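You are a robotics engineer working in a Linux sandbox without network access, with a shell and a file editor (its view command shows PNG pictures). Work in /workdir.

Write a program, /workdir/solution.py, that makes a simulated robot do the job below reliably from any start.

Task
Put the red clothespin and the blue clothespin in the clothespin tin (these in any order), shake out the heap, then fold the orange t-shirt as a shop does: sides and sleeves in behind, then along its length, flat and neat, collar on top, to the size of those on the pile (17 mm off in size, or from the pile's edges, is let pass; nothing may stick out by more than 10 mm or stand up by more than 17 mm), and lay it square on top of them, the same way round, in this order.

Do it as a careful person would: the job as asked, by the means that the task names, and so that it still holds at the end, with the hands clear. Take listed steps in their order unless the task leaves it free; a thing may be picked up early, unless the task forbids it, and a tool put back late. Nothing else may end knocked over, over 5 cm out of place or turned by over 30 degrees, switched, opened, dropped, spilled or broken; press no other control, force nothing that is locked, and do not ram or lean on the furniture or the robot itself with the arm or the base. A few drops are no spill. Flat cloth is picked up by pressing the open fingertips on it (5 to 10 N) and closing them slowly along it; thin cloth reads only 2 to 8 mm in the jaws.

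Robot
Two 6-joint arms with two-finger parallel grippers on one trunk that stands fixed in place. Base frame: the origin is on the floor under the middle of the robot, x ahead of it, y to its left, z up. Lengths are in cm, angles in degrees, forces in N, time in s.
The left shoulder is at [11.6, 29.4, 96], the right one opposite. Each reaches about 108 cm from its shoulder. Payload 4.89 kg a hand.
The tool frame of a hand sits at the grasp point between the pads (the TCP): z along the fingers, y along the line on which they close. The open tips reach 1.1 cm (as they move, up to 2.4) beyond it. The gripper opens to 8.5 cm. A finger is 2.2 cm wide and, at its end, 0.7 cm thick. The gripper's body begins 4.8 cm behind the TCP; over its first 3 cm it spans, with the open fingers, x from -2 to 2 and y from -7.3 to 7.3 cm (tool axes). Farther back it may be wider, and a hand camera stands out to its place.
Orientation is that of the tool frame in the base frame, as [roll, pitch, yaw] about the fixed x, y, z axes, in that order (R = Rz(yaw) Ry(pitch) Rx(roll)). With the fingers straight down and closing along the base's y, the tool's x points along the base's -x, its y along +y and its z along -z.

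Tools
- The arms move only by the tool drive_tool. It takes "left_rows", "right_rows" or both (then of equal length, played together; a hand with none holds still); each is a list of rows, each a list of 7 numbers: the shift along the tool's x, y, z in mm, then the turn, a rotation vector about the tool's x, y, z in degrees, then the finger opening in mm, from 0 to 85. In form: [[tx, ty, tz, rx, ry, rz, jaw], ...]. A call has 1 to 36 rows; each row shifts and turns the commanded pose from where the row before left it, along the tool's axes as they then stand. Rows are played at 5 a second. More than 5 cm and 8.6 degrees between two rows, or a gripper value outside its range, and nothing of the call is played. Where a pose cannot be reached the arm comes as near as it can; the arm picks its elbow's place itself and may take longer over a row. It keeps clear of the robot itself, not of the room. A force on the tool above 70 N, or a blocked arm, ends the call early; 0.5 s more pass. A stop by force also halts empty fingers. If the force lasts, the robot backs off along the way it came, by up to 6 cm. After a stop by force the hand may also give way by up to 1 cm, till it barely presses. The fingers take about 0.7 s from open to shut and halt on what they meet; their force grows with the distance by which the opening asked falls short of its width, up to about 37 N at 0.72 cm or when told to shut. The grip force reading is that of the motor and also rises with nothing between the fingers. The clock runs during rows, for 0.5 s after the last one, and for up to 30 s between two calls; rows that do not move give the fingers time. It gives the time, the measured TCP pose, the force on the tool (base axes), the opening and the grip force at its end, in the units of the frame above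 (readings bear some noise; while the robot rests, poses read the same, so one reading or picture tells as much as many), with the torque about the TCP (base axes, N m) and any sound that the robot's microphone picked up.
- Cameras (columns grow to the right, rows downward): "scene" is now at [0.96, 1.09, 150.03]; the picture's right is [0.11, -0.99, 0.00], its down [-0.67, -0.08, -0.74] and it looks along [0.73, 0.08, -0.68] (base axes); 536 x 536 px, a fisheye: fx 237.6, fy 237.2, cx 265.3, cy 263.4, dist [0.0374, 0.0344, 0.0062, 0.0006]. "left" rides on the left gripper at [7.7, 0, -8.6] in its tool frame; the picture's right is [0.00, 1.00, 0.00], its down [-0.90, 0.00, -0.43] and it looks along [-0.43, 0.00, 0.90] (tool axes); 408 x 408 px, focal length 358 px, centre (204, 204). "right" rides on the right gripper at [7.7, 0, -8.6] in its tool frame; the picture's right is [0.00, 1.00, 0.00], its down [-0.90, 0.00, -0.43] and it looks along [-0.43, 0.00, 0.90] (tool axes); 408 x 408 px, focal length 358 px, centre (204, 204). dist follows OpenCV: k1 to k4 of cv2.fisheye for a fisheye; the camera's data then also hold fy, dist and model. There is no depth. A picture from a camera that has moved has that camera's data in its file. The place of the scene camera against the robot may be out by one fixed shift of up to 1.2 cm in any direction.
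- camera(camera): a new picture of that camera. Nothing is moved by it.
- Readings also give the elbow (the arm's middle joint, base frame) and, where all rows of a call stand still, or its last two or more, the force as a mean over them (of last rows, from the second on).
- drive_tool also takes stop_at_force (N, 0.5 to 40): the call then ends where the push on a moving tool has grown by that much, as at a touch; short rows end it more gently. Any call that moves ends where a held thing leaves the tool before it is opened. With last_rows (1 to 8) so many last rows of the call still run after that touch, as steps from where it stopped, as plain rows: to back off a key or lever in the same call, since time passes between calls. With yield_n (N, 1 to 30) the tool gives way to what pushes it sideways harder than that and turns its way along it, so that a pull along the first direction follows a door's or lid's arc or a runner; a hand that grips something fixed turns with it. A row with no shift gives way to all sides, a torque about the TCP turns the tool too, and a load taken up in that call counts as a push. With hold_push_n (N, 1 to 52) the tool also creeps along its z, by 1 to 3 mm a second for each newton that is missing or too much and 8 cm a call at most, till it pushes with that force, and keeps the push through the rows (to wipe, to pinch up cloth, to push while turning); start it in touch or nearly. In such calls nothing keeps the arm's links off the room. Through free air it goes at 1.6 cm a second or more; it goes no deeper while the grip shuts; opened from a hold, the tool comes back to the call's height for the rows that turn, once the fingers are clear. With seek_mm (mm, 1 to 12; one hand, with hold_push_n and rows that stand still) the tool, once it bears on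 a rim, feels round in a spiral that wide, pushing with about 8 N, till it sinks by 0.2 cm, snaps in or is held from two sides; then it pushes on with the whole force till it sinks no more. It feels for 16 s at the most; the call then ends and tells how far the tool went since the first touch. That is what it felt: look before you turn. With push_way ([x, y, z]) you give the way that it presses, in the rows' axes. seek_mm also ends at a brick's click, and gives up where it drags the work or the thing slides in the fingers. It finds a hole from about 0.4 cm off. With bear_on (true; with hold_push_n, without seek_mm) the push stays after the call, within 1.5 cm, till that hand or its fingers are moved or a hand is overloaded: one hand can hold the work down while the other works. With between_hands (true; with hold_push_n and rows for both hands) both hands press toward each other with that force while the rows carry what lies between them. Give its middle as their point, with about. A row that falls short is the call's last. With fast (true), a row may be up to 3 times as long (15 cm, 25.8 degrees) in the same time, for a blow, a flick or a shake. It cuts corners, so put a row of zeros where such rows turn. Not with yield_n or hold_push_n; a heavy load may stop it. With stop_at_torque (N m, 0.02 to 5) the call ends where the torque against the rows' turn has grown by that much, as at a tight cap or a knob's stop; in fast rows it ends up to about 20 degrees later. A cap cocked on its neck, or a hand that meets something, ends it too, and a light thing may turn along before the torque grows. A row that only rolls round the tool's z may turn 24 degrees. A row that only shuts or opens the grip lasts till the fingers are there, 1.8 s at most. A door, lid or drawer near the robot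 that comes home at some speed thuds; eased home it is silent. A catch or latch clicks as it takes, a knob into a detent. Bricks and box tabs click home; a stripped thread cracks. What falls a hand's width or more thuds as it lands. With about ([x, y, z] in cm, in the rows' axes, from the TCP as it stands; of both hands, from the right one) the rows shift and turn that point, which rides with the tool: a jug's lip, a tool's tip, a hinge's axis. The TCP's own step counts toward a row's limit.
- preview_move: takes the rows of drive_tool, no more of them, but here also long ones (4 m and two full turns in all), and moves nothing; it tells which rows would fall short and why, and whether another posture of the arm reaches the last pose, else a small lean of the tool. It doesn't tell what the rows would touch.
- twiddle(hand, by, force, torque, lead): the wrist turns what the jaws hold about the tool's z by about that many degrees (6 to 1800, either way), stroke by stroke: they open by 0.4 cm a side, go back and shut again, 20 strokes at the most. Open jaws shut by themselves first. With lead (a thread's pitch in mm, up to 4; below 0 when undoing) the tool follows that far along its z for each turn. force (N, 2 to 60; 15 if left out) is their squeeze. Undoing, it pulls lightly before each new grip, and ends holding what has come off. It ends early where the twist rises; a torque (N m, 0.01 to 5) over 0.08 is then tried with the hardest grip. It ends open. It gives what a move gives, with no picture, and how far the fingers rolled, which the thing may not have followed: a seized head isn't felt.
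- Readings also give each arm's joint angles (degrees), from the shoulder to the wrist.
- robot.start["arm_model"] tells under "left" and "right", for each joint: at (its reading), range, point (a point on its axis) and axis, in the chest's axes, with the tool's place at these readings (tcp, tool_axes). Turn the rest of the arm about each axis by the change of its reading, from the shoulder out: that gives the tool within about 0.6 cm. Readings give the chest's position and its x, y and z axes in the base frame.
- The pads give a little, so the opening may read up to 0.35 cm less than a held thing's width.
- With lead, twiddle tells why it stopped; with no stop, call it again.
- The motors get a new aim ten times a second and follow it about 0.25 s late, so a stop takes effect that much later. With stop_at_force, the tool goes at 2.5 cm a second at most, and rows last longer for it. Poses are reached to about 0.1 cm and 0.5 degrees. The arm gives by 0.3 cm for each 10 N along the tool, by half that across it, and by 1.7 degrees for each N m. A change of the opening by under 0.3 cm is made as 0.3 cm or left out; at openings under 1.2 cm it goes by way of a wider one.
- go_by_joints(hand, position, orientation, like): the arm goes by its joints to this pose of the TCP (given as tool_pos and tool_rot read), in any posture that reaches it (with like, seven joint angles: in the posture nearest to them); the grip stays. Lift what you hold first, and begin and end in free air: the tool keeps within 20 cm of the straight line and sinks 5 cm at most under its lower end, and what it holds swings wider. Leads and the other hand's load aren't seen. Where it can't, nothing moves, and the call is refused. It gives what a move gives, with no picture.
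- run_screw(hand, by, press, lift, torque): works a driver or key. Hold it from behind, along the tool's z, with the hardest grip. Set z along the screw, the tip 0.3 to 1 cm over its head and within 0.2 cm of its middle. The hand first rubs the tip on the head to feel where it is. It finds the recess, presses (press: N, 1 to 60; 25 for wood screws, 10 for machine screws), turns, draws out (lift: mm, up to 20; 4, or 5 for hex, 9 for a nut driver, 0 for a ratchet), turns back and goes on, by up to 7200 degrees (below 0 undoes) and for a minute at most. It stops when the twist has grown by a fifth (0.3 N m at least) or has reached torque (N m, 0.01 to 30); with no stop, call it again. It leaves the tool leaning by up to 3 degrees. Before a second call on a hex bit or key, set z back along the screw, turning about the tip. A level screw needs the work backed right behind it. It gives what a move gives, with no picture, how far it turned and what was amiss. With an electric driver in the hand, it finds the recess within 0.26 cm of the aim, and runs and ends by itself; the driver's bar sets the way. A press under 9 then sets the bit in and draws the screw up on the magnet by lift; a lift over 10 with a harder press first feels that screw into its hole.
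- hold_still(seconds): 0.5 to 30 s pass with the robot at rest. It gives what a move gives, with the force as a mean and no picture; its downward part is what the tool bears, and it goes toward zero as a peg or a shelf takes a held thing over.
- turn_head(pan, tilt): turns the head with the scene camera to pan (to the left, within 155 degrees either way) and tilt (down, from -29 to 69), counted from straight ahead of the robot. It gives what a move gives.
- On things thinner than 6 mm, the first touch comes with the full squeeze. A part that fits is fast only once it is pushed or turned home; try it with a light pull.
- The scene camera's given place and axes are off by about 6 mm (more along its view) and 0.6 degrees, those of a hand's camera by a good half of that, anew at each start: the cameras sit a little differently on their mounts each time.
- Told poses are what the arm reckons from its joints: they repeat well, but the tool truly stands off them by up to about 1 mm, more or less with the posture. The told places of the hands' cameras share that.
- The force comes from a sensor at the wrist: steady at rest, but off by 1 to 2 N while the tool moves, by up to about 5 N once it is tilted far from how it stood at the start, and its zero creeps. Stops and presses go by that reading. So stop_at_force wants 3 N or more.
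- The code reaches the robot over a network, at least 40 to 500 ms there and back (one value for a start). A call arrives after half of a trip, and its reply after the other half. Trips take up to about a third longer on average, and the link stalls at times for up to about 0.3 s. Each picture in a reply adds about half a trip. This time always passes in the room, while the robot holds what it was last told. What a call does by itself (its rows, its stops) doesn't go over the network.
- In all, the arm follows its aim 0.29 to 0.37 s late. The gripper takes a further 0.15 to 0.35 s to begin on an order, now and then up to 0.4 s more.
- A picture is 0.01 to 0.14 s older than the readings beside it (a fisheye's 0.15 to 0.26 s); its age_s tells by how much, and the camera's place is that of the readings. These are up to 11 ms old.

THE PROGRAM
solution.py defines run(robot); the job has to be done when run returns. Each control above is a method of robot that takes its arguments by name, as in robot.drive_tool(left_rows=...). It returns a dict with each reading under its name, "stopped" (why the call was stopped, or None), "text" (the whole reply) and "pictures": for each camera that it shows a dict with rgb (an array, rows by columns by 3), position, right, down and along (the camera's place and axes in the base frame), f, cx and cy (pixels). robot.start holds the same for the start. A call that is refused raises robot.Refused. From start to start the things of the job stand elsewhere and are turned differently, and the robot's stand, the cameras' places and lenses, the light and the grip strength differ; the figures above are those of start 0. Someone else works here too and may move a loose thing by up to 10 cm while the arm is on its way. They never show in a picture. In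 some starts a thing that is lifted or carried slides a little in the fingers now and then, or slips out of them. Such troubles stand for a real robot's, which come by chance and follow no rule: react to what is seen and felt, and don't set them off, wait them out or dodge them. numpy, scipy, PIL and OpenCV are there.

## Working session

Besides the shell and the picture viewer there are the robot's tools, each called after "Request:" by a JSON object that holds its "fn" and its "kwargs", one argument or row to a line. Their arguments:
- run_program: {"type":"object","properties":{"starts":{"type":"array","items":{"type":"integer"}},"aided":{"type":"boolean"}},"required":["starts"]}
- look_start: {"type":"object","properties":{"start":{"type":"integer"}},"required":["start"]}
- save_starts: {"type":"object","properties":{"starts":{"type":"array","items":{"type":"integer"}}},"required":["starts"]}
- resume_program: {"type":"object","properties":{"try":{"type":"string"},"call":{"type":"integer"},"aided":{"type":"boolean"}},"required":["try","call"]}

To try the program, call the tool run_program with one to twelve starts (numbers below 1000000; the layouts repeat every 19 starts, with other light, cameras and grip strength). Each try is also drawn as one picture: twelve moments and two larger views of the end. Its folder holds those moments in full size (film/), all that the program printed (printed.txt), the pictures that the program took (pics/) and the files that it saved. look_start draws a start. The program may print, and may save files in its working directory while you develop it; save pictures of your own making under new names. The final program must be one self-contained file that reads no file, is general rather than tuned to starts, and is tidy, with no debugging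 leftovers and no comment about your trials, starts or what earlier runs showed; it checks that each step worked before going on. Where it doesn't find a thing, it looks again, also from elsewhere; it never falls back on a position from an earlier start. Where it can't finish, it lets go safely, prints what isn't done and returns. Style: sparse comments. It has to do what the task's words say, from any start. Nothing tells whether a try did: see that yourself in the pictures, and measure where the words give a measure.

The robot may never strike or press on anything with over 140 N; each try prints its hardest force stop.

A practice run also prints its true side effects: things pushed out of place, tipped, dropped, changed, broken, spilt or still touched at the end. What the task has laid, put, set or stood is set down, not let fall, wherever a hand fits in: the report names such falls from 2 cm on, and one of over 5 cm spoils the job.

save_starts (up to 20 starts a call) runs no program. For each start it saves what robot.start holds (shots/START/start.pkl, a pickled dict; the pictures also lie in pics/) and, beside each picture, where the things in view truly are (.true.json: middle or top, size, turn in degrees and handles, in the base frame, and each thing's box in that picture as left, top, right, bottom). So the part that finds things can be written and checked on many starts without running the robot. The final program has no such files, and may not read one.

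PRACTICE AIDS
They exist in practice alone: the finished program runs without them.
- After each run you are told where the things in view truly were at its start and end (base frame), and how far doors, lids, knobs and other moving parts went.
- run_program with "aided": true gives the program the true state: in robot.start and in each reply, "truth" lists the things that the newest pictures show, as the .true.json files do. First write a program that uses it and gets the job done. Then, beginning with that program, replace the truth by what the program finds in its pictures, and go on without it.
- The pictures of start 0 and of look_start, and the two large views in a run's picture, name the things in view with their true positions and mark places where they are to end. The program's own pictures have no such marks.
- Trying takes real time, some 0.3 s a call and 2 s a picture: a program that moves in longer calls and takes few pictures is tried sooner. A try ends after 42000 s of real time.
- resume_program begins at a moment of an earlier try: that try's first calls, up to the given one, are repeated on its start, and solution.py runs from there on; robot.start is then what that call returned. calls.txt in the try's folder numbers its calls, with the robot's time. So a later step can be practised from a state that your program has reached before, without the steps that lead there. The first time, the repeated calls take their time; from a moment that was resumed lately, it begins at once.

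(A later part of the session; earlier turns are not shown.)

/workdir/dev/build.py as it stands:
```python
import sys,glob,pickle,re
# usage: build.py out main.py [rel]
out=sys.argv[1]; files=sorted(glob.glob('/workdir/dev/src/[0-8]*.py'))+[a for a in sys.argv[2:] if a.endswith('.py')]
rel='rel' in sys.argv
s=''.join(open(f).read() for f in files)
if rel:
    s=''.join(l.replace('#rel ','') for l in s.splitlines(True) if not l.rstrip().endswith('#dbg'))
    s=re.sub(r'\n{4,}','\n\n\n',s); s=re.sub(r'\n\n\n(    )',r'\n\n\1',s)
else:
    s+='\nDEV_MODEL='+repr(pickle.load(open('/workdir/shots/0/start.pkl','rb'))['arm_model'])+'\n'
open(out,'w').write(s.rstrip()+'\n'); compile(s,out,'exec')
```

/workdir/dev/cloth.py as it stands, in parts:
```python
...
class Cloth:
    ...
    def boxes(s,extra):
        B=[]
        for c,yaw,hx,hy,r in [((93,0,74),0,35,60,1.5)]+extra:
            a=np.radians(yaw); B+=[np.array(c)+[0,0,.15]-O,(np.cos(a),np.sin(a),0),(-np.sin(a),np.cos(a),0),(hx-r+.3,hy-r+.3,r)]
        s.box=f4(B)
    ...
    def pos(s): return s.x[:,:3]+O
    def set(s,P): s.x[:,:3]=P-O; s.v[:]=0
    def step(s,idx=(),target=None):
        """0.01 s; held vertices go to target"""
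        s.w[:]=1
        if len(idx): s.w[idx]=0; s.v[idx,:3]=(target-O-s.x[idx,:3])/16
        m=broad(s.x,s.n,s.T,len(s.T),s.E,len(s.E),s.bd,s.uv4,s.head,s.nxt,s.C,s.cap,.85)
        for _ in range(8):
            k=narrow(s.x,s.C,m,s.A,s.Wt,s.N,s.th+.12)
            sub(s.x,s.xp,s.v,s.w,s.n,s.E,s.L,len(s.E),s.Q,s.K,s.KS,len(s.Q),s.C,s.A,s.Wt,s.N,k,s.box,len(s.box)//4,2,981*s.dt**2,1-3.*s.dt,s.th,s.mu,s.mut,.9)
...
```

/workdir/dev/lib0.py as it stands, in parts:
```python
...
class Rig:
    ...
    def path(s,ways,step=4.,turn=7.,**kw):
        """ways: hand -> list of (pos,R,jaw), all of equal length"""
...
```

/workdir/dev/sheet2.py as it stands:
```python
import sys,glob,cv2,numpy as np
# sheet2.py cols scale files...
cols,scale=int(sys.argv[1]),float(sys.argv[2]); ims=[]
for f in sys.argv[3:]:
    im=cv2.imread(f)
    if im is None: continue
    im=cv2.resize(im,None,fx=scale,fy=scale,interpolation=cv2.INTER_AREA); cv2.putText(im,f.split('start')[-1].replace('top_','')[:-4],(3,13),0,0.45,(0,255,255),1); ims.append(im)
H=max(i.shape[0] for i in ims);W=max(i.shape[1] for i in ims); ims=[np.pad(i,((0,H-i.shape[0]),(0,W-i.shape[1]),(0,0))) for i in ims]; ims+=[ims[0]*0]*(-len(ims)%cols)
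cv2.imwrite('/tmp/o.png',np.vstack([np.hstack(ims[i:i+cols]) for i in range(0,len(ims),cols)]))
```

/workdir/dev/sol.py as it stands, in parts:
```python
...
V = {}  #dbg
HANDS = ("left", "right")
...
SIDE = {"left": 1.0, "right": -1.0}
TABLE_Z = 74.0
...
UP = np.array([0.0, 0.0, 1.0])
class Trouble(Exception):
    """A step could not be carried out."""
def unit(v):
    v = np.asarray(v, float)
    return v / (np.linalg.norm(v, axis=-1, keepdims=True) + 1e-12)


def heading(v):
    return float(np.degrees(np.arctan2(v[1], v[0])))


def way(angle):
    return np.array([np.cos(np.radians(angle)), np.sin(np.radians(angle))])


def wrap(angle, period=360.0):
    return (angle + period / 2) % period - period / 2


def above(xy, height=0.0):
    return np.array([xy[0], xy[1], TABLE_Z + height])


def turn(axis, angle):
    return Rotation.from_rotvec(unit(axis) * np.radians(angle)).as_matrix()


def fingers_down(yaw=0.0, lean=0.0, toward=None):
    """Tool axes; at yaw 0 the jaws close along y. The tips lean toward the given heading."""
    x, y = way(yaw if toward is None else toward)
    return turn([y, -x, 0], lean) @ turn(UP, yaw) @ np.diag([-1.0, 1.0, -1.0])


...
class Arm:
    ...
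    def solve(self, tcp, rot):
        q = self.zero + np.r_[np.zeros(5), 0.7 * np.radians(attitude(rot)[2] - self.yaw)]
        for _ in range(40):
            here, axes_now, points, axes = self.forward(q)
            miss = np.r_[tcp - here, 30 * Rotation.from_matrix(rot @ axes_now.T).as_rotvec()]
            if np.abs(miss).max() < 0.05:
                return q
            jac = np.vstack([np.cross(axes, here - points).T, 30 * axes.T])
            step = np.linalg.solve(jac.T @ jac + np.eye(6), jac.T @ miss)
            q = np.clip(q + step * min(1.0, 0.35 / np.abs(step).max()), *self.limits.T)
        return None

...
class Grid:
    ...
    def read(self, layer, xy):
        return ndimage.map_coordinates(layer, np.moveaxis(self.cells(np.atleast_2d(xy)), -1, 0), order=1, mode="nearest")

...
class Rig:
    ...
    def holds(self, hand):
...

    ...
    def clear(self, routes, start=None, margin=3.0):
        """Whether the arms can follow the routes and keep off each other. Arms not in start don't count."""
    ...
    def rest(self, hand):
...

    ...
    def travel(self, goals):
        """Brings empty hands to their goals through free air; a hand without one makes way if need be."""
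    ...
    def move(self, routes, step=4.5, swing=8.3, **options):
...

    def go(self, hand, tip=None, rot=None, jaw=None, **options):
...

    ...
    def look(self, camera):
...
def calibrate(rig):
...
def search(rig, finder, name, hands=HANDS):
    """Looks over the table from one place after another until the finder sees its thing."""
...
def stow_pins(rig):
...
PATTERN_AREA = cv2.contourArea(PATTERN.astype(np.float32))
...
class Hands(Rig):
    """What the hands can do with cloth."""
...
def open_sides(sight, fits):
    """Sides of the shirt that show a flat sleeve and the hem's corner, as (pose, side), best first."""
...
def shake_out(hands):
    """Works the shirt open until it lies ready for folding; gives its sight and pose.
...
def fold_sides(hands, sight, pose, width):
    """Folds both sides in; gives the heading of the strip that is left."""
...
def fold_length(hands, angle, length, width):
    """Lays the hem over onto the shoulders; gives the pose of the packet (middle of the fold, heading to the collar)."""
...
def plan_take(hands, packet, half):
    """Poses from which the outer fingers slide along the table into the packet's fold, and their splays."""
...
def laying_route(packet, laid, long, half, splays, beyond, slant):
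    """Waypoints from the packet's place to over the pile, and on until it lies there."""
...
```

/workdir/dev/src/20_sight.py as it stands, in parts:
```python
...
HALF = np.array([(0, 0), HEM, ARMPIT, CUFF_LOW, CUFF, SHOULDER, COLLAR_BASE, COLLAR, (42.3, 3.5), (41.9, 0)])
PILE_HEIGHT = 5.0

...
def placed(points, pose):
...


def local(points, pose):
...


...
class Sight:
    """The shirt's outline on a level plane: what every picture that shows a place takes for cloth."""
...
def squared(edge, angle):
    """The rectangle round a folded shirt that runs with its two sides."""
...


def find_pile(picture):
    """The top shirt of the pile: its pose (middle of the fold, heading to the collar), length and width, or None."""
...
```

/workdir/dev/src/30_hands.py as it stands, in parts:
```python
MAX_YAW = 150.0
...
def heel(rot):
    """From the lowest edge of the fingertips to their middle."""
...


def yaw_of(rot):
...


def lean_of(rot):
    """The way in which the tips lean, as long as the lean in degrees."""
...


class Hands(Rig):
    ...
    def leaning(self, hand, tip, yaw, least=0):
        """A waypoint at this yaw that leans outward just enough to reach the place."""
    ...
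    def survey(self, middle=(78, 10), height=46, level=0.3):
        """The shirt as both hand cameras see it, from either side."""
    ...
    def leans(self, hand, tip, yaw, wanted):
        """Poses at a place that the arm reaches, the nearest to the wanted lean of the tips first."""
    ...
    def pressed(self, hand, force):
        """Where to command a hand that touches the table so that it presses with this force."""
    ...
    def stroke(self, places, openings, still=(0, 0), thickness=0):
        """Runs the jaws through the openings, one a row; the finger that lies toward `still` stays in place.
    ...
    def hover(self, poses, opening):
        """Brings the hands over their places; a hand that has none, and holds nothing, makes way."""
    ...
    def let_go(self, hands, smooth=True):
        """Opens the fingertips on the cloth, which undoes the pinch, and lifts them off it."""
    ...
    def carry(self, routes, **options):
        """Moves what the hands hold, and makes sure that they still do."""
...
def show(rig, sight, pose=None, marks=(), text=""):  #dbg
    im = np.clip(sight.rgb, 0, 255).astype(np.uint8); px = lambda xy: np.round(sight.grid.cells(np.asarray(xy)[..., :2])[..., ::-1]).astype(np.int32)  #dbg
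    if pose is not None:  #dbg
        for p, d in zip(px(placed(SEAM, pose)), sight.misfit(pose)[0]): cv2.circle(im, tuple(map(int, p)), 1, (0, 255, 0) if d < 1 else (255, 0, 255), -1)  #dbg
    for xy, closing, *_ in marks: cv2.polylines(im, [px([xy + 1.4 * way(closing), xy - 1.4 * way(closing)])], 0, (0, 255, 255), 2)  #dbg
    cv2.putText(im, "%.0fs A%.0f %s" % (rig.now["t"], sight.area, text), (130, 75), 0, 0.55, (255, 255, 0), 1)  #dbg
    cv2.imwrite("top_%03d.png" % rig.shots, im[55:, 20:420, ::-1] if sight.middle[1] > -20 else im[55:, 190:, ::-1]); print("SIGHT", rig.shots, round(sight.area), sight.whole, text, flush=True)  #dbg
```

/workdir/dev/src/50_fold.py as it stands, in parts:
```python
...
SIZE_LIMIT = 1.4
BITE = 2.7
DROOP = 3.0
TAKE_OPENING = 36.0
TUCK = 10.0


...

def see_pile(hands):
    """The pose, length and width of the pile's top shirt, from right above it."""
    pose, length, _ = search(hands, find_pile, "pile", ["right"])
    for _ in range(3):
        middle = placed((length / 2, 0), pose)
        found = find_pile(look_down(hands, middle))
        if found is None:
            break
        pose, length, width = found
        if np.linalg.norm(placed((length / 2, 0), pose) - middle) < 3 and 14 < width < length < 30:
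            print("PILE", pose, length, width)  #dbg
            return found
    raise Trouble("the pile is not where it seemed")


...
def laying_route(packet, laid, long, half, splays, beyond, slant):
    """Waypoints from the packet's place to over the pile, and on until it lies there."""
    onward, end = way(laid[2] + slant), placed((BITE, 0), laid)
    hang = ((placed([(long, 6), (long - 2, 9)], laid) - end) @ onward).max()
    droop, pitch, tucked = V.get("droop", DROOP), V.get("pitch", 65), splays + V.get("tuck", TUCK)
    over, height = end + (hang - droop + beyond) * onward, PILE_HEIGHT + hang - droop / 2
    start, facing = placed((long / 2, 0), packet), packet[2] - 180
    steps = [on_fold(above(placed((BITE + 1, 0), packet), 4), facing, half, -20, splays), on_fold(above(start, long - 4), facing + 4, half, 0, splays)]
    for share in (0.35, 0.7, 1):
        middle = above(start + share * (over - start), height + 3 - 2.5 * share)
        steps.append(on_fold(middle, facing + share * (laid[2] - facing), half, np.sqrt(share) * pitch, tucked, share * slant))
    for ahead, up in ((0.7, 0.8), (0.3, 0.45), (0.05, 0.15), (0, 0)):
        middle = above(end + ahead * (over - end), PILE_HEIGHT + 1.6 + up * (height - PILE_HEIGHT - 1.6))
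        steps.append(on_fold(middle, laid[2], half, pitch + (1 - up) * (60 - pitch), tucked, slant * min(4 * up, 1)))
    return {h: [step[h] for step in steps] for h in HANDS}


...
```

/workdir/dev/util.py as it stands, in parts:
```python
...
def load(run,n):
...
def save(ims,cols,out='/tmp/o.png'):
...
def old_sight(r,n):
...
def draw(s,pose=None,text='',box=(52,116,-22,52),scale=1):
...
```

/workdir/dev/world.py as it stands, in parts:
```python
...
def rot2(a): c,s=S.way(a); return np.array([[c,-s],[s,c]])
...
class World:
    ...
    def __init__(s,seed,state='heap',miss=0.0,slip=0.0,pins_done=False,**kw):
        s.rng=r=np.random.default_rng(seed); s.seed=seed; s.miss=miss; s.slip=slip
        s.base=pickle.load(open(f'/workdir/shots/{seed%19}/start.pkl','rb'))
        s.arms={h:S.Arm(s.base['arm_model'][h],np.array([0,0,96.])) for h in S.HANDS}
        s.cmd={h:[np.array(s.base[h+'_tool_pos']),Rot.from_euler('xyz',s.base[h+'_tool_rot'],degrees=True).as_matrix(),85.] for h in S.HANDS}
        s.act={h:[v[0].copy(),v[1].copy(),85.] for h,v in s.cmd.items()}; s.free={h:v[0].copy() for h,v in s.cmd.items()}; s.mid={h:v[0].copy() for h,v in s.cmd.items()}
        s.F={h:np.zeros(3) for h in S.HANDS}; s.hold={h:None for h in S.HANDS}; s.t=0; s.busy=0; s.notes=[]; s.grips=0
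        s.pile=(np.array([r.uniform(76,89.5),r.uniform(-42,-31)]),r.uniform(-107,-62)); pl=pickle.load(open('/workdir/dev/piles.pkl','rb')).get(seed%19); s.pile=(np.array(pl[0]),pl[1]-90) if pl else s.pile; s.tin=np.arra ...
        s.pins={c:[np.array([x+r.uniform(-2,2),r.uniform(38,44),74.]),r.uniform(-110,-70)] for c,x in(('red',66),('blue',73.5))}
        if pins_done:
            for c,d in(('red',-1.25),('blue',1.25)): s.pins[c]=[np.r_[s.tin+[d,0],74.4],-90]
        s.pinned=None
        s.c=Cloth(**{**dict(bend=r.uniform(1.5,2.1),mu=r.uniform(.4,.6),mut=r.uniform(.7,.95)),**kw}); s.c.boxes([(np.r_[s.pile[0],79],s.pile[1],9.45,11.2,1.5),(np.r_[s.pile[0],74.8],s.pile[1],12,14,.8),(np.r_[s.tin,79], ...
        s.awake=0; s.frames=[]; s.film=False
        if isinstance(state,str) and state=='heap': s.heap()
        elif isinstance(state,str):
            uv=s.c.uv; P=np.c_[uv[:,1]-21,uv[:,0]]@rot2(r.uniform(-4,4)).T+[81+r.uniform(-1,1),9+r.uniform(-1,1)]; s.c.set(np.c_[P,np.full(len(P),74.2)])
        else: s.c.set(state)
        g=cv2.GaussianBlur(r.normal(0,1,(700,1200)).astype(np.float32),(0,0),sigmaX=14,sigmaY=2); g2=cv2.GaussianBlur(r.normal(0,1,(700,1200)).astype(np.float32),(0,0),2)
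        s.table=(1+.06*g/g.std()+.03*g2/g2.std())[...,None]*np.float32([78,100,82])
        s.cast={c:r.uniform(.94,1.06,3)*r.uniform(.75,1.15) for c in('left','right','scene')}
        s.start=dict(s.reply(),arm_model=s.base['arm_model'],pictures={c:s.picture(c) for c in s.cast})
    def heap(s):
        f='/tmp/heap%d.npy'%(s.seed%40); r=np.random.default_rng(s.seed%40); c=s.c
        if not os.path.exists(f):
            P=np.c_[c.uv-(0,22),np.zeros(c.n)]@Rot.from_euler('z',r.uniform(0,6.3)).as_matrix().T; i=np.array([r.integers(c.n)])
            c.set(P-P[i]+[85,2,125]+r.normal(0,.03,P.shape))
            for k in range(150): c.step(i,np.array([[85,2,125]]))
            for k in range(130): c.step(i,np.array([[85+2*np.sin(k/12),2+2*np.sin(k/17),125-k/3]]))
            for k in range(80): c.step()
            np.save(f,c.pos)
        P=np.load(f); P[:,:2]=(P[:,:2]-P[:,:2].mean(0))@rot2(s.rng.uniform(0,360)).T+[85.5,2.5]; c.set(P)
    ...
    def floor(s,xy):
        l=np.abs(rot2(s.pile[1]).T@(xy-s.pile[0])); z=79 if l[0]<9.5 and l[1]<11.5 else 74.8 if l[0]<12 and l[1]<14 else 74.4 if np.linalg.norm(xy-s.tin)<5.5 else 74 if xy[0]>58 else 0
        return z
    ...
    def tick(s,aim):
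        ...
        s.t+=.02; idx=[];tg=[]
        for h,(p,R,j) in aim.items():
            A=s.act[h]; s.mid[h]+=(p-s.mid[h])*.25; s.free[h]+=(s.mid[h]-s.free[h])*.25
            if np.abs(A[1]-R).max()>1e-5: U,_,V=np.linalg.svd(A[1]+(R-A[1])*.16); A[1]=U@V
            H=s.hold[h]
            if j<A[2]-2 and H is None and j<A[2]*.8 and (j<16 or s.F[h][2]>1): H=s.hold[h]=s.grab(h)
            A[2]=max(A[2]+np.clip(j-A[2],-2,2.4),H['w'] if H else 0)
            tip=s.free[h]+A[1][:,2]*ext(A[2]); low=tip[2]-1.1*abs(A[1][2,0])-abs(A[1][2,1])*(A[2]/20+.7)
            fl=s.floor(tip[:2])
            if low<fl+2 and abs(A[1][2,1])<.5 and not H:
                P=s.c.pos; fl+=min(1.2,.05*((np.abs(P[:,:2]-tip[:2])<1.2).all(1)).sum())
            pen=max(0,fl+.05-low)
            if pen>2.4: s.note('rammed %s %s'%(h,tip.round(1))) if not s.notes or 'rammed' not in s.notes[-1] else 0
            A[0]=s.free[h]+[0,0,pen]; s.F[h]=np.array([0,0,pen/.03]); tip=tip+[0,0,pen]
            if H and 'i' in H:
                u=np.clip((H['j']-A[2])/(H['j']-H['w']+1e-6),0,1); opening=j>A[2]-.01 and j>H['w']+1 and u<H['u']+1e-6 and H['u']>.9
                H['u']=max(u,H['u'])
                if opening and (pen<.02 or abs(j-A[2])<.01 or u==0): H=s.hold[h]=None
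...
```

```bash
cd /workdir; sed -i 's/0.7 \* np.radians(attitude(rot)\[2\] - self.yaw)/0.7 * self.axes[5, 2] * np.radians(attitude(rot)[2] - self.yaw)/' dev/src/00_core.py; python3 dev/build.py dev/sol.py; cat > /tmp/t1.py <<'E'
import sys; sys.path.insert(0,'/workdir/dev')
from sol import *
import pickle
class R: pass
r=R(); r.start=pickle.load(open('/workdir/shots/0/start.pkl','rb'))
h=Hands(r); piles=pickle.load(open('/workdir/dev/piles.pkl','rb'))
long,wide=22.3,18.3
packet=np.array([83,10.5,90.])
for k,(c,a) in sorted(piles.items()):
    out=[]
    for inn,tuck,pitch,phi in ((4,0,30,0),(4,0,30,20),(4,10,45,0),(4,10,45,20),(4,10,60,0),(4,10,60,20)):
        V.update(tuck=tuck,pitch=pitch,droop=3*pitch/65)
        poses,splays=plan_take(h,packet,wide/2-inn)
        for d in range(0,40,3):
            cc=np.array(c)+d*way(a+90+phi); laid=np.r_[cc-11.15*way(a),a]
            routes = laying_route(packet, laid, long, wide/2-inn, splays,1.5,0)
            if h.clear(routes, poses, 2.5): out.append('%d%s'%(d,cc.round().astype(int).tolist())); break
        else: out.append(None)
    print(k,c,a,*out)
E
python3 /tmp/t1.py
```

```text
0 [83.2, -34.7] -16.0 None 27[81, -8] None 15[82, -20] 18[88, -17] 9[83, -26]
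1 [78.2, -35.1] 18.0 15[74, -21] 15[69, -23] 6[76, -29] 12[71, -26] 6[76, -29] 12[71, -26]
2 [76.0, -34.6] 3.0 15[75, -20] 12[71, -24] 6[76, -29] 6[74, -29] 3[76, -32] 3[75, -32]
3 [86.6, -36.8] -11.0 None 30[82, -7] None 18[84, -19] 24[91, -13] 15[84, -22]
4 [84.6, -39.5] 1.0 33[84, -7] 24[76, -17] 21[84, -19] 15[79, -25] 18[84, -22] 12[80, -28]
5 [87.1, -39.1] -2.0 None 27[79, -13] 27[88, -12] 18[82, -22] 21[88, -18] 15[82, -25]
6 [87.2, -29.9] 7.0 24[84, -6] 18[79, -14] 12[86, -18] 9[83, -22] 9[86, -21] 9[83, -22]
7 [89.5, -34.5] 28.0 24[78, -13] 21[74, -20] 15[82, -21] 30[67, -14] 15[82, -21] 30[67, -14]
8 [83.1, -37.5] -17.0 None 30[82, -8] None 18[82, -20] 24[90, -15] 12[82, -26]
9 [79.6, -41.9] -13.0 None 27[76, -15] 27[86, -16] 18[77, -24] 18[84, -24] 12[78, -30]
10 [78.5, -29.9] 12.0 12[76, -18] 12[72, -20] 3[78, -27] 3[77, -27] 0[78, -30] 0[78, -30]
11 [76.7, -39.9] 0.0 24[77, -16] 18[71, -23] 12[77, -28] 9[74, -31] 9[77, -31] 9[74, -31]
13 [87.5, -36.7] 11 27[82, -10] 24[75, -16] 18[84, -19] 15[80, -24] 15[85, -22] 12[81, -26]
14 [78.4, -41.7] 21 21[71, -22] 18[67, -28] 21[71, -22] 39[53, -12] 21[71, -22] 39[53, -12]
15 [85.3, -36.1] 9 27[81, -9] 21[75, -18] 15[83, -21] 12[79, -26] 12[83, -24] 12[79, -26]
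16 [77.4, -39.6] -4 27[79, -13] 18[72, -22] 15[78, -25] 12[74, -28] 9[78, -31] 9[75, -31]
17 [76.7, -41.8] -3 27[78, -15] 21[71, -22] 15[77, -27] 12[73, -30] 12[77, -30] 9[74, -33]
18 [76.7, -31.3] 0 15[77, -16] 12[73, -20] 3[77, -28] 3[76, -28] 0[77, -31] 0[77, -31]
```

```bash
cd /workdir; python3 - <<'E'
p='dev/src/50_fold.py'; s=open(p).read()
a=s.index('def see_pile')
head=s[:a].rstrip()+'\n'
head=head.replace("BITE = 2.7\nDROOP = 3.0\nTAKE_OPENING = 36.0\nTUCK = 10.0\n","")
open(p,'w').write(head)
open('dev/src/60_stack.py','w').write('''

BOARD = np.array([28.0, 24.0])
LAYING_Y = -17.0
TAKE_OPENING = 36.0
BITE = 2.7


def look_down(hands, xy, aside=0.0):
    """A picture from the right hand's camera over a place on the pile."""
    tip = above(xy + (0, aside), 33) + [min(82 - xy[0], 1), 0, 0]
    tip, rot = next(hands.leans("right", tip, 0, np.array([-20.0, 0])))[1]
    hands.travel({"right": (tip, rot, 85)})
    return hands.look("right")


def see_pile(hands, middle=None):
    """The pose (middle, heading to the collar), length and width of the pile's top shirt, from right above it."""
    for _ in range(4):
        if middle is None:
            pose, length, _ = search(hands, find_pile, "pile", ["right"])
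            middle = placed((length / 2, 0), pose)
        found, aimed, middle = find_pile(look_down(hands, middle)), middle, None
        if found is not None:
            pose, length, width = found
            middle = placed((length / 2, 0), pose)
            if np.linalg.norm(middle - aimed) < 3 and 14 < width < length < 30:
                print("PILE", middle.round(2), round(pose[2], 1), round(length, 1), round(width, 1), hands.truth.get("folded blue t-shirt"))  #dbg
                return np.r_[middle, pose[2]], length, width
    raise Trouble("the pile is not where it seemed")


def push_board(hands, board, goal):
    """Slides the pile's board to a pose, with two fingertips at the edge that faces away from it."""
    shift = local(goal[:2], board)
    ahead = np.sign(shift) * (np.abs(shift) == np.abs(shift).max())
    contact = np.clip(-shift * abs(ahead @ BOARD) / 2 / (ahead @ shift), -7, 7) * (ahead == 0) - ahead * (BOARD / 2 + 1.1)
    start, end = placed(contact - 1.6 * ahead, board), placed(contact, goal)
    yaw = wrap(board[2] + heading(ahead))
    yaw = yaw if abs(yaw) < MAX_YAW - 15 else wrap(yaw + 180)
    lean = max((lean_of(hands.leaning("right", above(xy), yaw)[1]) @ way(yaw) for xy in (start, end)), key=abs)
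    rots = [fingers_down(yaw + turned, lean) for turned in (0, np.clip(wrap(goal[2] - board[2]), -abs(ahead @ shift), abs(ahead @ shift)))]
    level = heel(rots[0])[2] - 0.35
    hands.travel({"right": (above(start, 10), rots[0], 60), "left": hands.rest("left")})
    hands.go("right", above(start, level), step=0.5, stop_at_force=6)
    if hands.tip("right")[2] < TABLE_Z + level + 0.45:
        hands.go("right", above(placed(contact, board), level), step=1)
        hands.go("right", above(end, level), rots[1], step=1.5)
    back = hands.tip("right")[:2] - 2 * unit(end - start)
    hands.move({"right": [(above(back, 1),), (above(back, 12),)]})


def on_fold(middle, facing, half, pitch, splays):
    """Poses of both hands on the packet's fold; the tips pitch toward where its face looks, and splay toward each other."""
    frame = turn(UP, facing) @ turn([0, -1, 0], pitch)
    return {h: (middle + SIDE[h] * half * frame[:, 1], frame @ fingers_down(-90 * SIDE[h], splay)) for h, splay in zip(HANDS, splays)}


def plan_take(hands, packet, half):
    """Poses from which the outer fingers slide along the table into the packet's fold, and their splays."""
    opening = V.get("take", TAKE_OPENING)
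    middle = above(placed((opening / 20 - 0.8, 0), packet))
    for splays in ((left, apart - left) for apart in (30, 33, 36, 27) for left in range(6, -18, -2)):
        poses = on_fold(middle, packet[2] - 180, half, -V.get("take_lean", 22), splays)
        poses = {h: (tip + heel(rot) / 2 + (heel(rot)[2] / 2 + abs(rot[2, 1]) * (opening / 20 + 0.7)) * UP, rot) for h, (tip, rot) in poses.items()}
        if hands.clear({h: [(tip + (0.3, 0, -0.5),), (tip + 8 * UP,)] for h, (tip, _) in poses.items()}, poses, 3.2):
            return poses, np.array(splays, float)
    raise Trouble("the folded t-shirt is out of reach")


def laying_route(packet, pile, long, half, splays, pitch, tuck):
    """Waypoints from the packet's place to over the pile, and on until it lies there."""
    end, droop = placed((BITE - long / 2, 0), pile), pitch / 22
    over, height = placed((long / 2 - droop + V.get("beyond", 1.0), 0), pile), PILE_HEIGHT + long - BITE - droop / 2
    start, facing = placed((long / 2, 0), packet), packet[2] - 180
    steps = [on_fold(above(placed((BITE + 1, 0), packet), 4), facing, half, -20, splays), on_fold(above(start, long - 4), facing + 4, half, 0, splays)]
    for share in (0.35, 0.7, 1):
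        middle = above(start + share * (over - start), height + 3 - 1.5 * share)
        steps.append(on_fold(middle, facing + share * (pile[2] - facing), half, np.sqrt(share) * pitch, splays + tuck))
    for ahead, up in ((1, 1), (0.7, 0.8), (0.3, 0.45), (0.05, 0.15), (0, 0)):
        middle = above(end + ahead * (over - end), PILE_HEIGHT + 1.8 + up * (height - PILE_HEIGHT - 1.8))
        steps.append(on_fold(middle, pile[2], half, pitch + (1 - up) * (60 - pitch), splays + tuck))
    return {h: [step[h] for step in steps] for h in HANDS}


def lay_on_pile(hands, packet, long, wide, pile):
    """Lets the packet hang from its fold, and draws it onto the pile collar first, so that it turns face up."""
    half, opening = wide / 2 - V.get("within", 4.0), V.get("take", TAKE_OPENING)
    poses, splays = plan_take(hands, packet, half)
    for more in range(8):
        routes = laying_route(packet, pile, long, half, splays, V.get("pitch", 40) + 4 * more, V.get("tuck", 4) + 2 * more)
        if hands.clear(routes, poses, 2.5):
            break
    else:
        raise Trouble("the pile is out of reach")
    print("LAY", more, splays, {h: [(p.round(1).tolist(), lean_of(r).round().tolist(), round(yaw_of(r))) for p, r in routes[h]] for h in HANDS})  #dbg
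    hands.hover(poses, opening)
    hands.move({h: [(tip + z * UP,) for z in (4.2, 2, 0.8, 0.2)] for h, (tip, _) in poses.items()})
    hands.look("left"); hands.look("right")  #dbg
    hands.stroke({h: hands.pressed(h, 4) for h in HANDS}, opening * np.array([1, 0.85, 0.7, 0.55, 0.4, 0, 0, 0]), way(packet[2]), 11)
    hands.look("left"); hands.look("right")  #dbg
    if not all(hands.holds(h) for h in HANDS):
        hands.let_go(HANDS, smooth=False)
        raise Trouble("the folded t-shirt is not in the fingers")
    hands.carry({h: routes[h][:5] for h in HANDS}, step=4)
    hands.look("scene"); hands.look("left"); hands.look("right")  #dbg
    hands.carry({h: routes[h][5:] for h in HANDS}, step=2.5)
    hands.look("left"); hands.look("right")  #dbg
    away = [(0, 0.1), (0, 0.3), (0, 0.5), (4.5, 0.8), (7, 5)]
    hands.move({h: [(hands.tip(h) + np.r_[-run * way(pile[2]), rise], None, 10 * hands.width(h) + 14) for run, rise in away] for h in HANDS}, step=2)


def see_stack(hands, pile):
    """The pose (middle, heading to the collar), length and width of the t-shirt on the pile."""
    sight = Sight([look_down(hands, pile[:2], aside) for aside in (4, -4)], PILE_HEIGHT + 0.8)
    laid, long, wide = squared(sight.edge, pile[2])
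    show(hands, sight, None, (), "stack %.1f x %.1f" % (long, wide))  #dbg
    return np.r_[placed((long / 2, 0), laid), laid[2]], long, wide


def corners(pose, length, width):
    return placed([(u * length / 2, v * width / 2) for u in (-1, 1) for v in (1, -1)], pose)


def draw_near(hands, pile):
    """Slides the pile to where both hands reach over it; gives its pose there."""
    goal = np.array([np.clip(pile[0] - (LAYING_Y - pile[1]) * np.tan(np.radians(pile[2])), 76, 82.5), LAYING_Y, pile[2]])
    for _ in range(4):
        if np.abs(pile - goal)[:2].max() < 2.5:
            break
        push_board(hands, pile, goal)
        pile = see_pile(hands, goal[:2])[0]
    return pile


def stack(hands, packet, long, wide):
    """Lays the folded t-shirt on the pile, and leaves the pile where it stood."""
    home, length, width = see_pile(hands)
    pile = draw_near(hands, home)
    lay_on_pile(hands, packet, long, wide, pile)
    laid, long, wide = see_stack(hands, pile)
    misses = local(corners(laid, long, wide), pile) - corners(np.zeros(3), length, width)
    print("MISSES", misses.round(1).tolist())  #dbg
    offset = np.r_[local(pile[:2], laid), pile[2] - laid[2]]
    for _ in range(4):
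        if np.abs(pile - home)[:2].max() < 1.0:
            break
        push_board(hands, pile, home)
        laid = see_stack(hands, home)[0]
        pile = np.r_[placed(offset[:2], laid), laid[2] + offset[2]]
        print("BACK", pile.round(1), home.round(1), hands.truth.get("folded blue t-shirt"))  #dbg
    return np.abs(misses).max()
''')
p='dev/src/20_sight.py'; s=open(p).read()
s=s.replace("PILE_HEIGHT = 5.0","PILE_HEIGHT = 4.5").replace("PILE_HEIGHT - 1.6","PILE_HEIGHT - 1.1")
open(p,'w').write(s)
p='dev/src/30_hands.py'; s=open(p).read()
s=s.replace("if sight.middle[1] > -20 else","if sight.middle[1] > -8 else")
open(p,'w').write(s)
p='dev/world.py'; s=open(p).read()
s=s.replace("s.c.boxes([(np.r_[s.pile[0],79],s.pile[1],9.45,11.2,1.5),(np.r_[s.pile[0],74.8],s.pile[1],12,14,.8),(np.r_[s.tin,79],0,5,5,2.5)])","s.boxes()")
s=s.replace("    def heap(s):","    def boxes(s): s.c.boxes([(np.r_[s.pile[0],78.45],s.pile[1],9.45,11.2,1.),(np.r_[s.pile[0],74.8],s.pile[1],12,14,.8),(np.r_[s.tin,79],0,5,5,2.5)])\n    def heap(s):")
s=s.replace("z=79 if l[0]<9.5","z=78.45 if l[0]<9.5")
s=s.replace("            fl=s.floor(tip[:2])\n","""            l=np.abs(rot2(s.pile[1]).T@(tip[:2]-s.pile[0])); dep=min(13.1-l[0],15.1-l[1]); prev=s.__dict__.setdefault('prev',{}).get(h,tip); s.prev[h]=tip
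            if low<74.6 and prev[2]<74.9 and 0<dep<.9 and (tip-prev)[:2]@(s.pile[0]-tip[:2])>0:
                d=(tip-prev)[:2]
                if np.linalg.norm(s.c.pos.mean(0)[:2]-s.pile[0])<6: s.c.x[:,:2]+=d.astype(np.float32)
                s.pile=(s.pile[0]+d,s.pile[1]); s.boxes()
            fl=s.floor(tip[:2])
""")
open(p,'w').write(s)
E
cat > /tmp/x6.py <<'E'
def truesize(robot,angle,origin=(0,0)):
    L=local(robot.c.pos[:,:2],np.r_[origin,angle]); u0=L[:,0].min()
    W=[tuple(np.round([L[m,1].min(),L[m,1].max()],1).tolist()) for a in (0,5,10,15) for m in [(L[:,0]>u0+a)&(L[:,0]<u0+a+5)]]
    return 'u %.1f..%.1f'%(u0,L[:,0].max()),W,'top %.1f'%(robot.c.pos[:,2].max())
def experiment(robot,k):
    import os
    h=Hands(robot); V.update(eval(os.environ.get('VV','{}')))
    robot.c.set(np.load('/tmp/packet%d.npy'%k)); robot.awake=40; sight=h.survey((80,20),34,.7); packet,long,wide=squared(sight.edge,90)
    robot.frames.clear()
    m=stack(h,packet,long,wide)
    return '%.1f %s'%(m,truesize(robot,robot.pile[1]+90,robot.pile[0]))
E
for v in "within=2,tuck=4" "within=2,tuck=20" "within=4,tuck=4" "within=5,tuck=0"; do echo $v; OUT=/tmp/w$v VV="dict($v)" python3 dev/sim.py /tmp/x6.py "state='flat',bend=1.3" 2 3 5 7 2>&1 | cut -c1-300; done
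```

```text
within=2,tuck=4
2 t68 busy13 real9 grips2 2.9 ('u -9.8..12.2', [(-10.7, 9.5), (-11.2, 10.8), (-12.4, 12.1), (-12.4, 11.6)], 'top 81.4') []
3 t67 busy13 real9 grips2 3.0 ('u -10.7..9.7', [(-10.3, 9.3), (-10.5, 11.0), (-10.7, 12.6), (-10.1, 12.1)], 'top 81.3') []
5 t69 busy13 real9 grips2 2.9 ('u -10.8..11.6', [(-9.4, 9.9), (-10.4, 10.8), (-11.6, 11.6), (-12.3, 11.5)], 'top 81.7') []
7 t70 busy14 real9 grips2 2.6 ('u -10.5..12.2', [(-11.1, 9.1), (-11.4, 11.0), (-10.9, 11.5), (-9.9, 12.1)], 'top 81.4') ["reach ['right'] {'left': ([64.0, -18.0, 82.0], [31.0, -51.0, -60.0]), 'right': ([72.0, -32.0, 82.0], [64.0, -20.0, 142.0])}"]
within=2,tuck=20
2 t68 busy13 real9 grips2 2.9 ('u -10.3..12.2', [(-10.5, 9.5), (-11.0, 10.9), (-11.7, 12.1), (-12.1, 12.1)], 'top 81.1') []
3 t68 busy13 real9 grips2 1.8 ('u -10.4..11.6', [(-10.2, 9.8), (-10.5, 10.7), (-10.4, 11.3), (-10.0, 11.5)], 'top 81.1') []
7 t26 busy1 real2 grips0 EXC Trouble('the pile is out of reach') @stack>lay_on_pile []
5 t69 busy13 real9 grips2 2.2 ('u -10.5..11.6', [(-9.9, 10.1), (-10.7, 10.9), (-11.2, 11.4), (-11.6, 11.6)], 'top 81.8') []
within=4,tuck=4
2 t67 busy13 real8 grips2 2.0 ('u -10.6..12.0', [(-10.4, 8.9), (-11.8, 10.3), (-12.2, 11.0), (-12.1, 11.5)], 'top 80.8') []
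3 t67 busy13 real9 grips2 2.1 ('u -10.3..11.3', [(-10.0, 9.2), (-10.5, 10.3), (-11.5, 11.0), (-11.2, 11.4)], 'top 81.1') []
5 t68 busy13 real9 grips2 1.7 ('u -10.6..11.3', [(-9.9, 9.1), (-10.3, 10.0), (-10.2, 10.6), (-9.5, 10.7)], 'top 81.2') []
7 t69 busy14 real9 grips2 3.6 ('u -10.5..12.4', [(-10.5, 8.3), (-10.9, 9.7), (-11.1, 10.4), (-11.6, 10.6)], 'top 81.1') []
within=5,tuck=0
2 t67 busy13 real9 grips2 1.6 ('u -10.2..11.5', [(-9.3, 9.7), (-9.3, 10.7), (-9.3, 11.3), (-9.2, 11.8)], 'top 81.4') []
3 t67 busy13 real9 grips2 1.8 ('u -10.6..11.3', [(-9.4, 9.1), (-9.4, 10.0), (-9.4, 11.0), (-9.1, 11.3)], 'top 81.1') []
5 t68 busy12 real9 grips2 2.0 ('u -11.1..10.7', [(-9.3, 9.0), (-9.1, 10.5), (-8.8, 11.2), (-8.5, 11.4)], 'top 81.3') []
7 t69 busy13 real10 grips2 1.9 ('u -9.8..13.3', [(-10.0, 8.5), (-10.3, 9.3), (-10.1, 9.6), (-9.9, 10.4)], 'top 81.6') []
```

```bash
cd /workdir; python3 - <<'E'
p='dev/src/60_stack.py'; s=open(p).read()
s=s.replace('''    goal = np.array([np.clip(pile[0] - (LAYING_Y - pile[1]) * np.tan(np.radians(pile[2])), 76, 82.5), LAYING_Y, pile[2]])''','''    angle = min(pile[2], 14)
    goal = np.array([np.clip(pile[0] - (LAYING_Y - pile[1]) * np.tan(np.radians(pile[2] + angle) / 2), 76, 82.5), LAYING_Y, angle])''')
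open(p,'w').write(s)
E
cat > dev/e5.py <<'E'


VARIANTS = [
    dict(within=4), dict(within=5, tuck=0, tilt=8), dict(within=2.5, along=5),
    dict(within=4, take_lean=35, opening=22, hem_closing=0), dict(within=5, tilt=8, along=5, fold_opening=26), dict(within=3, tuck=14, take=44),
    dict(within=4, pitch=60, hem_closing=70), dict(within=5, take=44, tilt=8, fold_lean=50), dict(within=3, along=4, take_lean=12),
    dict(within=4, opening=22, fold_lean=20), dict(within=5, take_lean=35, tilt=12, along=4), dict(within=4, take=30, fold_opening=26, smooth=False)]


def experiment(robot, k):
    V.update(dict(limit=4.0, leeway=0.5, wall=5200, rounds=10)); V.update(VARIANTS[k % 12]); print(V)
    h = Hands(robot)
    if not getattr(robot, "skip_pins", False):
        calibrate(h)
        try:
            stow_pins(h)
        except Trouble as t:
            print("PINS FAILED", t)
    sight, pose = shake_out(h)
    angle = fold_sides(h, sight, pose, 18.0)
    sight, packet, long, wide = fold_length(h, angle, 22.8, 18.0)
    return stack(h, packet, long, wide)
E
sed -i 's/        s.pinned=None/        s.pinned=None; s.skip_pins=pins_done/' dev/world.py
time python3 dev/sim.py dev/e5.py "pins_done=True" 0 1 2 3 4 5 6 7 8 9 10 11 2>&1 | cut -c1-300; for k in 0 1 2 3 4 5 6 7 8 9 10 11; do echo $k $(grep -E "^SIGHT.*(True|False) [a-z]|Taking" /tmp/m/start$k/log.txt | awk '{printf "%s:%s ",$5,$3}'); done
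```

```text
1 t227 busy137 real51 grips17 EXC Trouble('the t-shirt did not come to lie open') @shake_out []
0 t215 busy127 real55 grips16 EXC Trouble('the t-shirt did not come to lie open') @shake_out []
2 t292 busy132 real55 grips20 4.742448078847826 []
3 t222 busy128 real53 grips14 EXC Trouble('the t-shirt did not come to lie open') @shake_out []
5 t216 busy130 real54 grips16 EXC Trouble('the t-shirt did not come to lie open') @shake_out []
4 t234 busy145 real59 grips17 EXC Trouble('the t-shirt did not come to lie open') @shake_out []
6 t238 busy100 real45 grips16 3.0306077197660546 []
7 t221 busy131 real52 grips17 EXC Trouble('the t-shirt did not come to lie open') @shake_out []
8 t227 busy137 real55 grips17 EXC Trouble('the t-shirt did not come to lie open') @shake_out []
9 t215 busy128 real59 grips14 EXC Trouble('the t-shirt did not come to lie open') @shake_out []
10 t223 busy136 real63 grips18 EXC Trouble('the t-shirt did not come to lie open') @shake_out []
11 t238 busy146 real68 grips14 EXC Trouble('the t-shirt did not come to lie open') @shake_out []
0 line:250 line:394 spread:424 spread:458 line:695 spread:513 spread:537 line:409 spread:457 spread:505
1 line:236 line:472 spread:547 spread:581 line:683 spread:610 side:778 side:1275 side:1246 side:1095
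2 line:232 line:480 spread:572 side:913 spread:1240 side:807 side:1205 fold:1059 fold:993 length:569 packet:313 stack:389 stack:397
3 line:241 line:525 spread:582 spread:610 line:520 line:255 line:238 line:269 spread:460 spread:631
4 line:269 line:375 spread:559 spread:726 line:779 spread:510 spread:542 side:993 spread:788 spread:764
5 line:203 line:348 spread:402 spread:457 line:723 spread:422 spread:566 line:407 spread:515 side:828
6 line:262 line:480 spread:590 spread:714 side:1016 fold:1259 fold:1079 length:674 packet:347 stack:398 stack:397
7 line:257 line:469 spread:628 side:969 spread:1188 spread:775 line:488 spread:561 spread:550 side:999
8 line:184 line:397 spread:505 spread:642 line:593 spread:537 side:962 side:1157 side:1184 spread:966
9 line:226 line:387 spread:726 spread:486 line:565 line:390 spread:477 line:370 line:301 spread:364
10 line:257 line:470 spread:447 side:666 spread:854 side:707 spread:926 side:655 side:830 spread:796
11 line:225 line:624 spread:544 spread:727 line:501 spread:651 side:794 cloth:anew: line:353 line:500 spread:553
real	5m43.857s
user	11m3.249s
sys	0m1.396s
```

```bash
cd /workdir; python3 dev/sheet2.py 10 0.45 $(for k in 0 1 3 4 7 8 9 10; do ls /tmp/m/start$k/top_*.png | tail -10; done); for k in 0 1 3 4 7 8 9 10; do echo $k $(grep -E "^GRAB|^SIGHT.*(True|False) [a-z]" /tmp/m/start$k/log.txt | sed -E 's/SIGHT [0-9]+ [0-9]+ \w+ /|/; s/GRAB (l|r)[a-z]+ /\1/; s/, /,/g'); done
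```

```text
0 |line l[[-22,26]] |line l[[16,1],[24,32],[8,0],[17,33]] |spread l[[26,30],[16,38],[8,0],[13,0]] r[[-22,34],[-25,29]] |spread l[[14,17],[14,22]] r[[-22,34],[-25,29]] |line l[[-16,1]] |spread l[[-16,3],[-12,0]] r[[5,43],[-1,42]] |spread l[[-16,3],[-12,0]] r[[16,25],[-18,36]] |line l[[5,43],[-1,42]] |spread l[[6,43],[1,39]] r[[-16,3],[-12,0]] |spread l[[16,25],[-17,37]] r[[-16,3],[-12,0]]
1 |line l[[6,0],[1,1]] |line l[[-1,42],[-7,42],[4,41]] |spread l[[8,41],[-1,42],[-6,43],[4,40]] r[[-16,1]] |spread l[[7,42],[0,42],[-6,43]] r[[16,3]] |line l[[-16,1]] |spread l[[-16,3],[-12,0]] r[[25,29]] |side 1 up 0 l[[-24,32]] r[[-16,3],[-12,0]] |side -1 up 1 l[[26,30]] r[[16,3],[16,8]] |side -1 up 0 l[[-25,29]] r[[-16,3]] |side -1 up 0 l[[-23,33],[-21,27]] r[[-16,3]]
3 |line l[[16,0]] |line l[[-8,41],[-25,29]] |spread l[[-7,42],[-12,40],[-24,32]] r[[16,4]] |spread l[[7,42]] r[[16,4],[10,0]] |line l[[-8,12],[-5,16]] |line l[[16,1],[10,41],[4,41]] |line l[[20,24],[-16,3],[-12,8],[-8,11]] |line l[[-1,42],[-16,38],[-19,33]] |spread l[[0,42],[-6,43],[-11,40],[-23,27]] r[[16,1]] |spread l[[14,36]] r[[16,3],[9,0]]
4 |line l[[16,0],[8,41],[4,42],[-7,39]] |line l[[-16,3]] |spread l[[-16,6],[-13,0]] r[[25,29]] |spread l[[-24,32]] r[[23,27],[24,32]] |line l[[2,0]] |spread l[[-5,0],[2,0]] r[[-4,42]] |spread l[[-5,0],[1,1]] r[[-25,29]] |side -1 up 0 r[[9,0],[-7,1],[2,3],[-3,5]] l[[19,36]] |spread l[[18,36],[17,31]] r[[-25,31]] |spread l[[18,36],[19,30]] r[[-16,1]]
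7 |line l[[4,42],[-4,42]] |line l[[-16,3]] |spread l[[-16,3],[-12,0]] r[[24,32]] |side 1 up 1 l[[-24,32]] r[[-16,1]] |spread l[[11,37]] r[[-16,3],[-12,0]] |spread l[[23,27]] r[[-16,4],[-12,0]] |line l[[-25,31]] |spread l[[-23,33],[-24,28]] r[[16,3],[16,8],[23,27],[24,32]] |spread l[[-22,34],[-24,28]] r[[5,1]] |side -1 up 1 l[[23,33]] r[[16,1]]
8 |line l[[16,1],[-25,31],[9,0]] |line l[[13,39]] |spread l[[17,37],[10,41]] r[[-16,4],[-12,0]] |spread l[[18,36],[13,39],[8,41]] r[[16,0],[-25,31]] |line l[[-16,3]] |spread l[[-16,3],[-12,0]] r[[25,29]] |side 1 up 1 l[[-22,34]] r[[-16,6],[-12,0]] |side -1 up 0 l[[-16,38],[-26,30]] r[[-16,6],[-10,0],[-10,5]] |side 1 up 0 l[[18,32]] r[[16,0],[16,6]] |spread l[[-18,36],[-23,33]] r[[13,0],[15,6]]
9 |line l[[6,6]] |line l[[-5,43],[-19,36]] |spread l[[-20,35]] r[[16,1],[10,0]] |spread l[[-17,37],[-22,34]] r[[-5,0]] |line l[[-3,29]] |line l[[16,1],[2,0],[10,0]] |spread l[[16,1],[1,0],[6,0]] r[[-5,43],[-12,40]] |line l[[6,21]] |line l[[-13,39],[-21,32],[-17,35]] |spread l[[-13,39],[-18,36],[-23,33]] r[[16,4],[8,0]]
10 |line l[[13,0],[14,7]] |line l[[-16,38],[-20,35]] |spread l[[-15,38],[-19,36],[-22,28]] r[[16,1],[16,7]] |side -1 up 1 l[[23,33]] r[[16,0],[16,6]] |spread l[[-13,39],[-24,32]] r[[8,3],[11,7]] |side -1 up 1 l[[23,33]] r[[16,10],[13,2]] |spread l[[-13,39]] r[[13,0],[11,5]] |side -1 up 0 l[[23,33]] r[[16,0],[12,4],[13,9]] |side -1 up 1 l[[22,34]] r[[16,8],[13,0],[10,5]] |spread l[[-13,39]] r[[9,0],[8,6]]
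```

View /tmp/o.png

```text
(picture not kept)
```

```bash
cd /workdir; cat > /tmp/t3.py <<'E'
import sys,io,contextlib; sys.path.insert(0,'/workdir/dev')
from util import *
ims=[]
for r in range(12):
    ns=[int(f[-7:-4]) for f in sorted(glob.glob('/workdir/runs/005_start%d/top_*.png'%r))][1:6]
    row=[]
    for n in ns:
        try:
            s=old_sight(r,n)
        except Exception as e: print(r,n,e); continue
        with contextlib.redirect_stdout(io.StringIO()):
            fits=s.fits() if s.area>.4*PATTERN_AREA else []; sd=open_sides(s,fits)
        row.append(draw(s,sd[0][0] if sd else None,'%d/%d A%.0f %s'%(r,n,s.area,sd and sd[0][1]),box=(54,106,-20,52),scale=.55))
    ims+=row+[np.zeros((5,5,3))]*(5-len(row))
save(ims,10)
E
python3 dev/build.py dev/sol.py; python3 /tmp/t3.py
```

```text
(no output)
```

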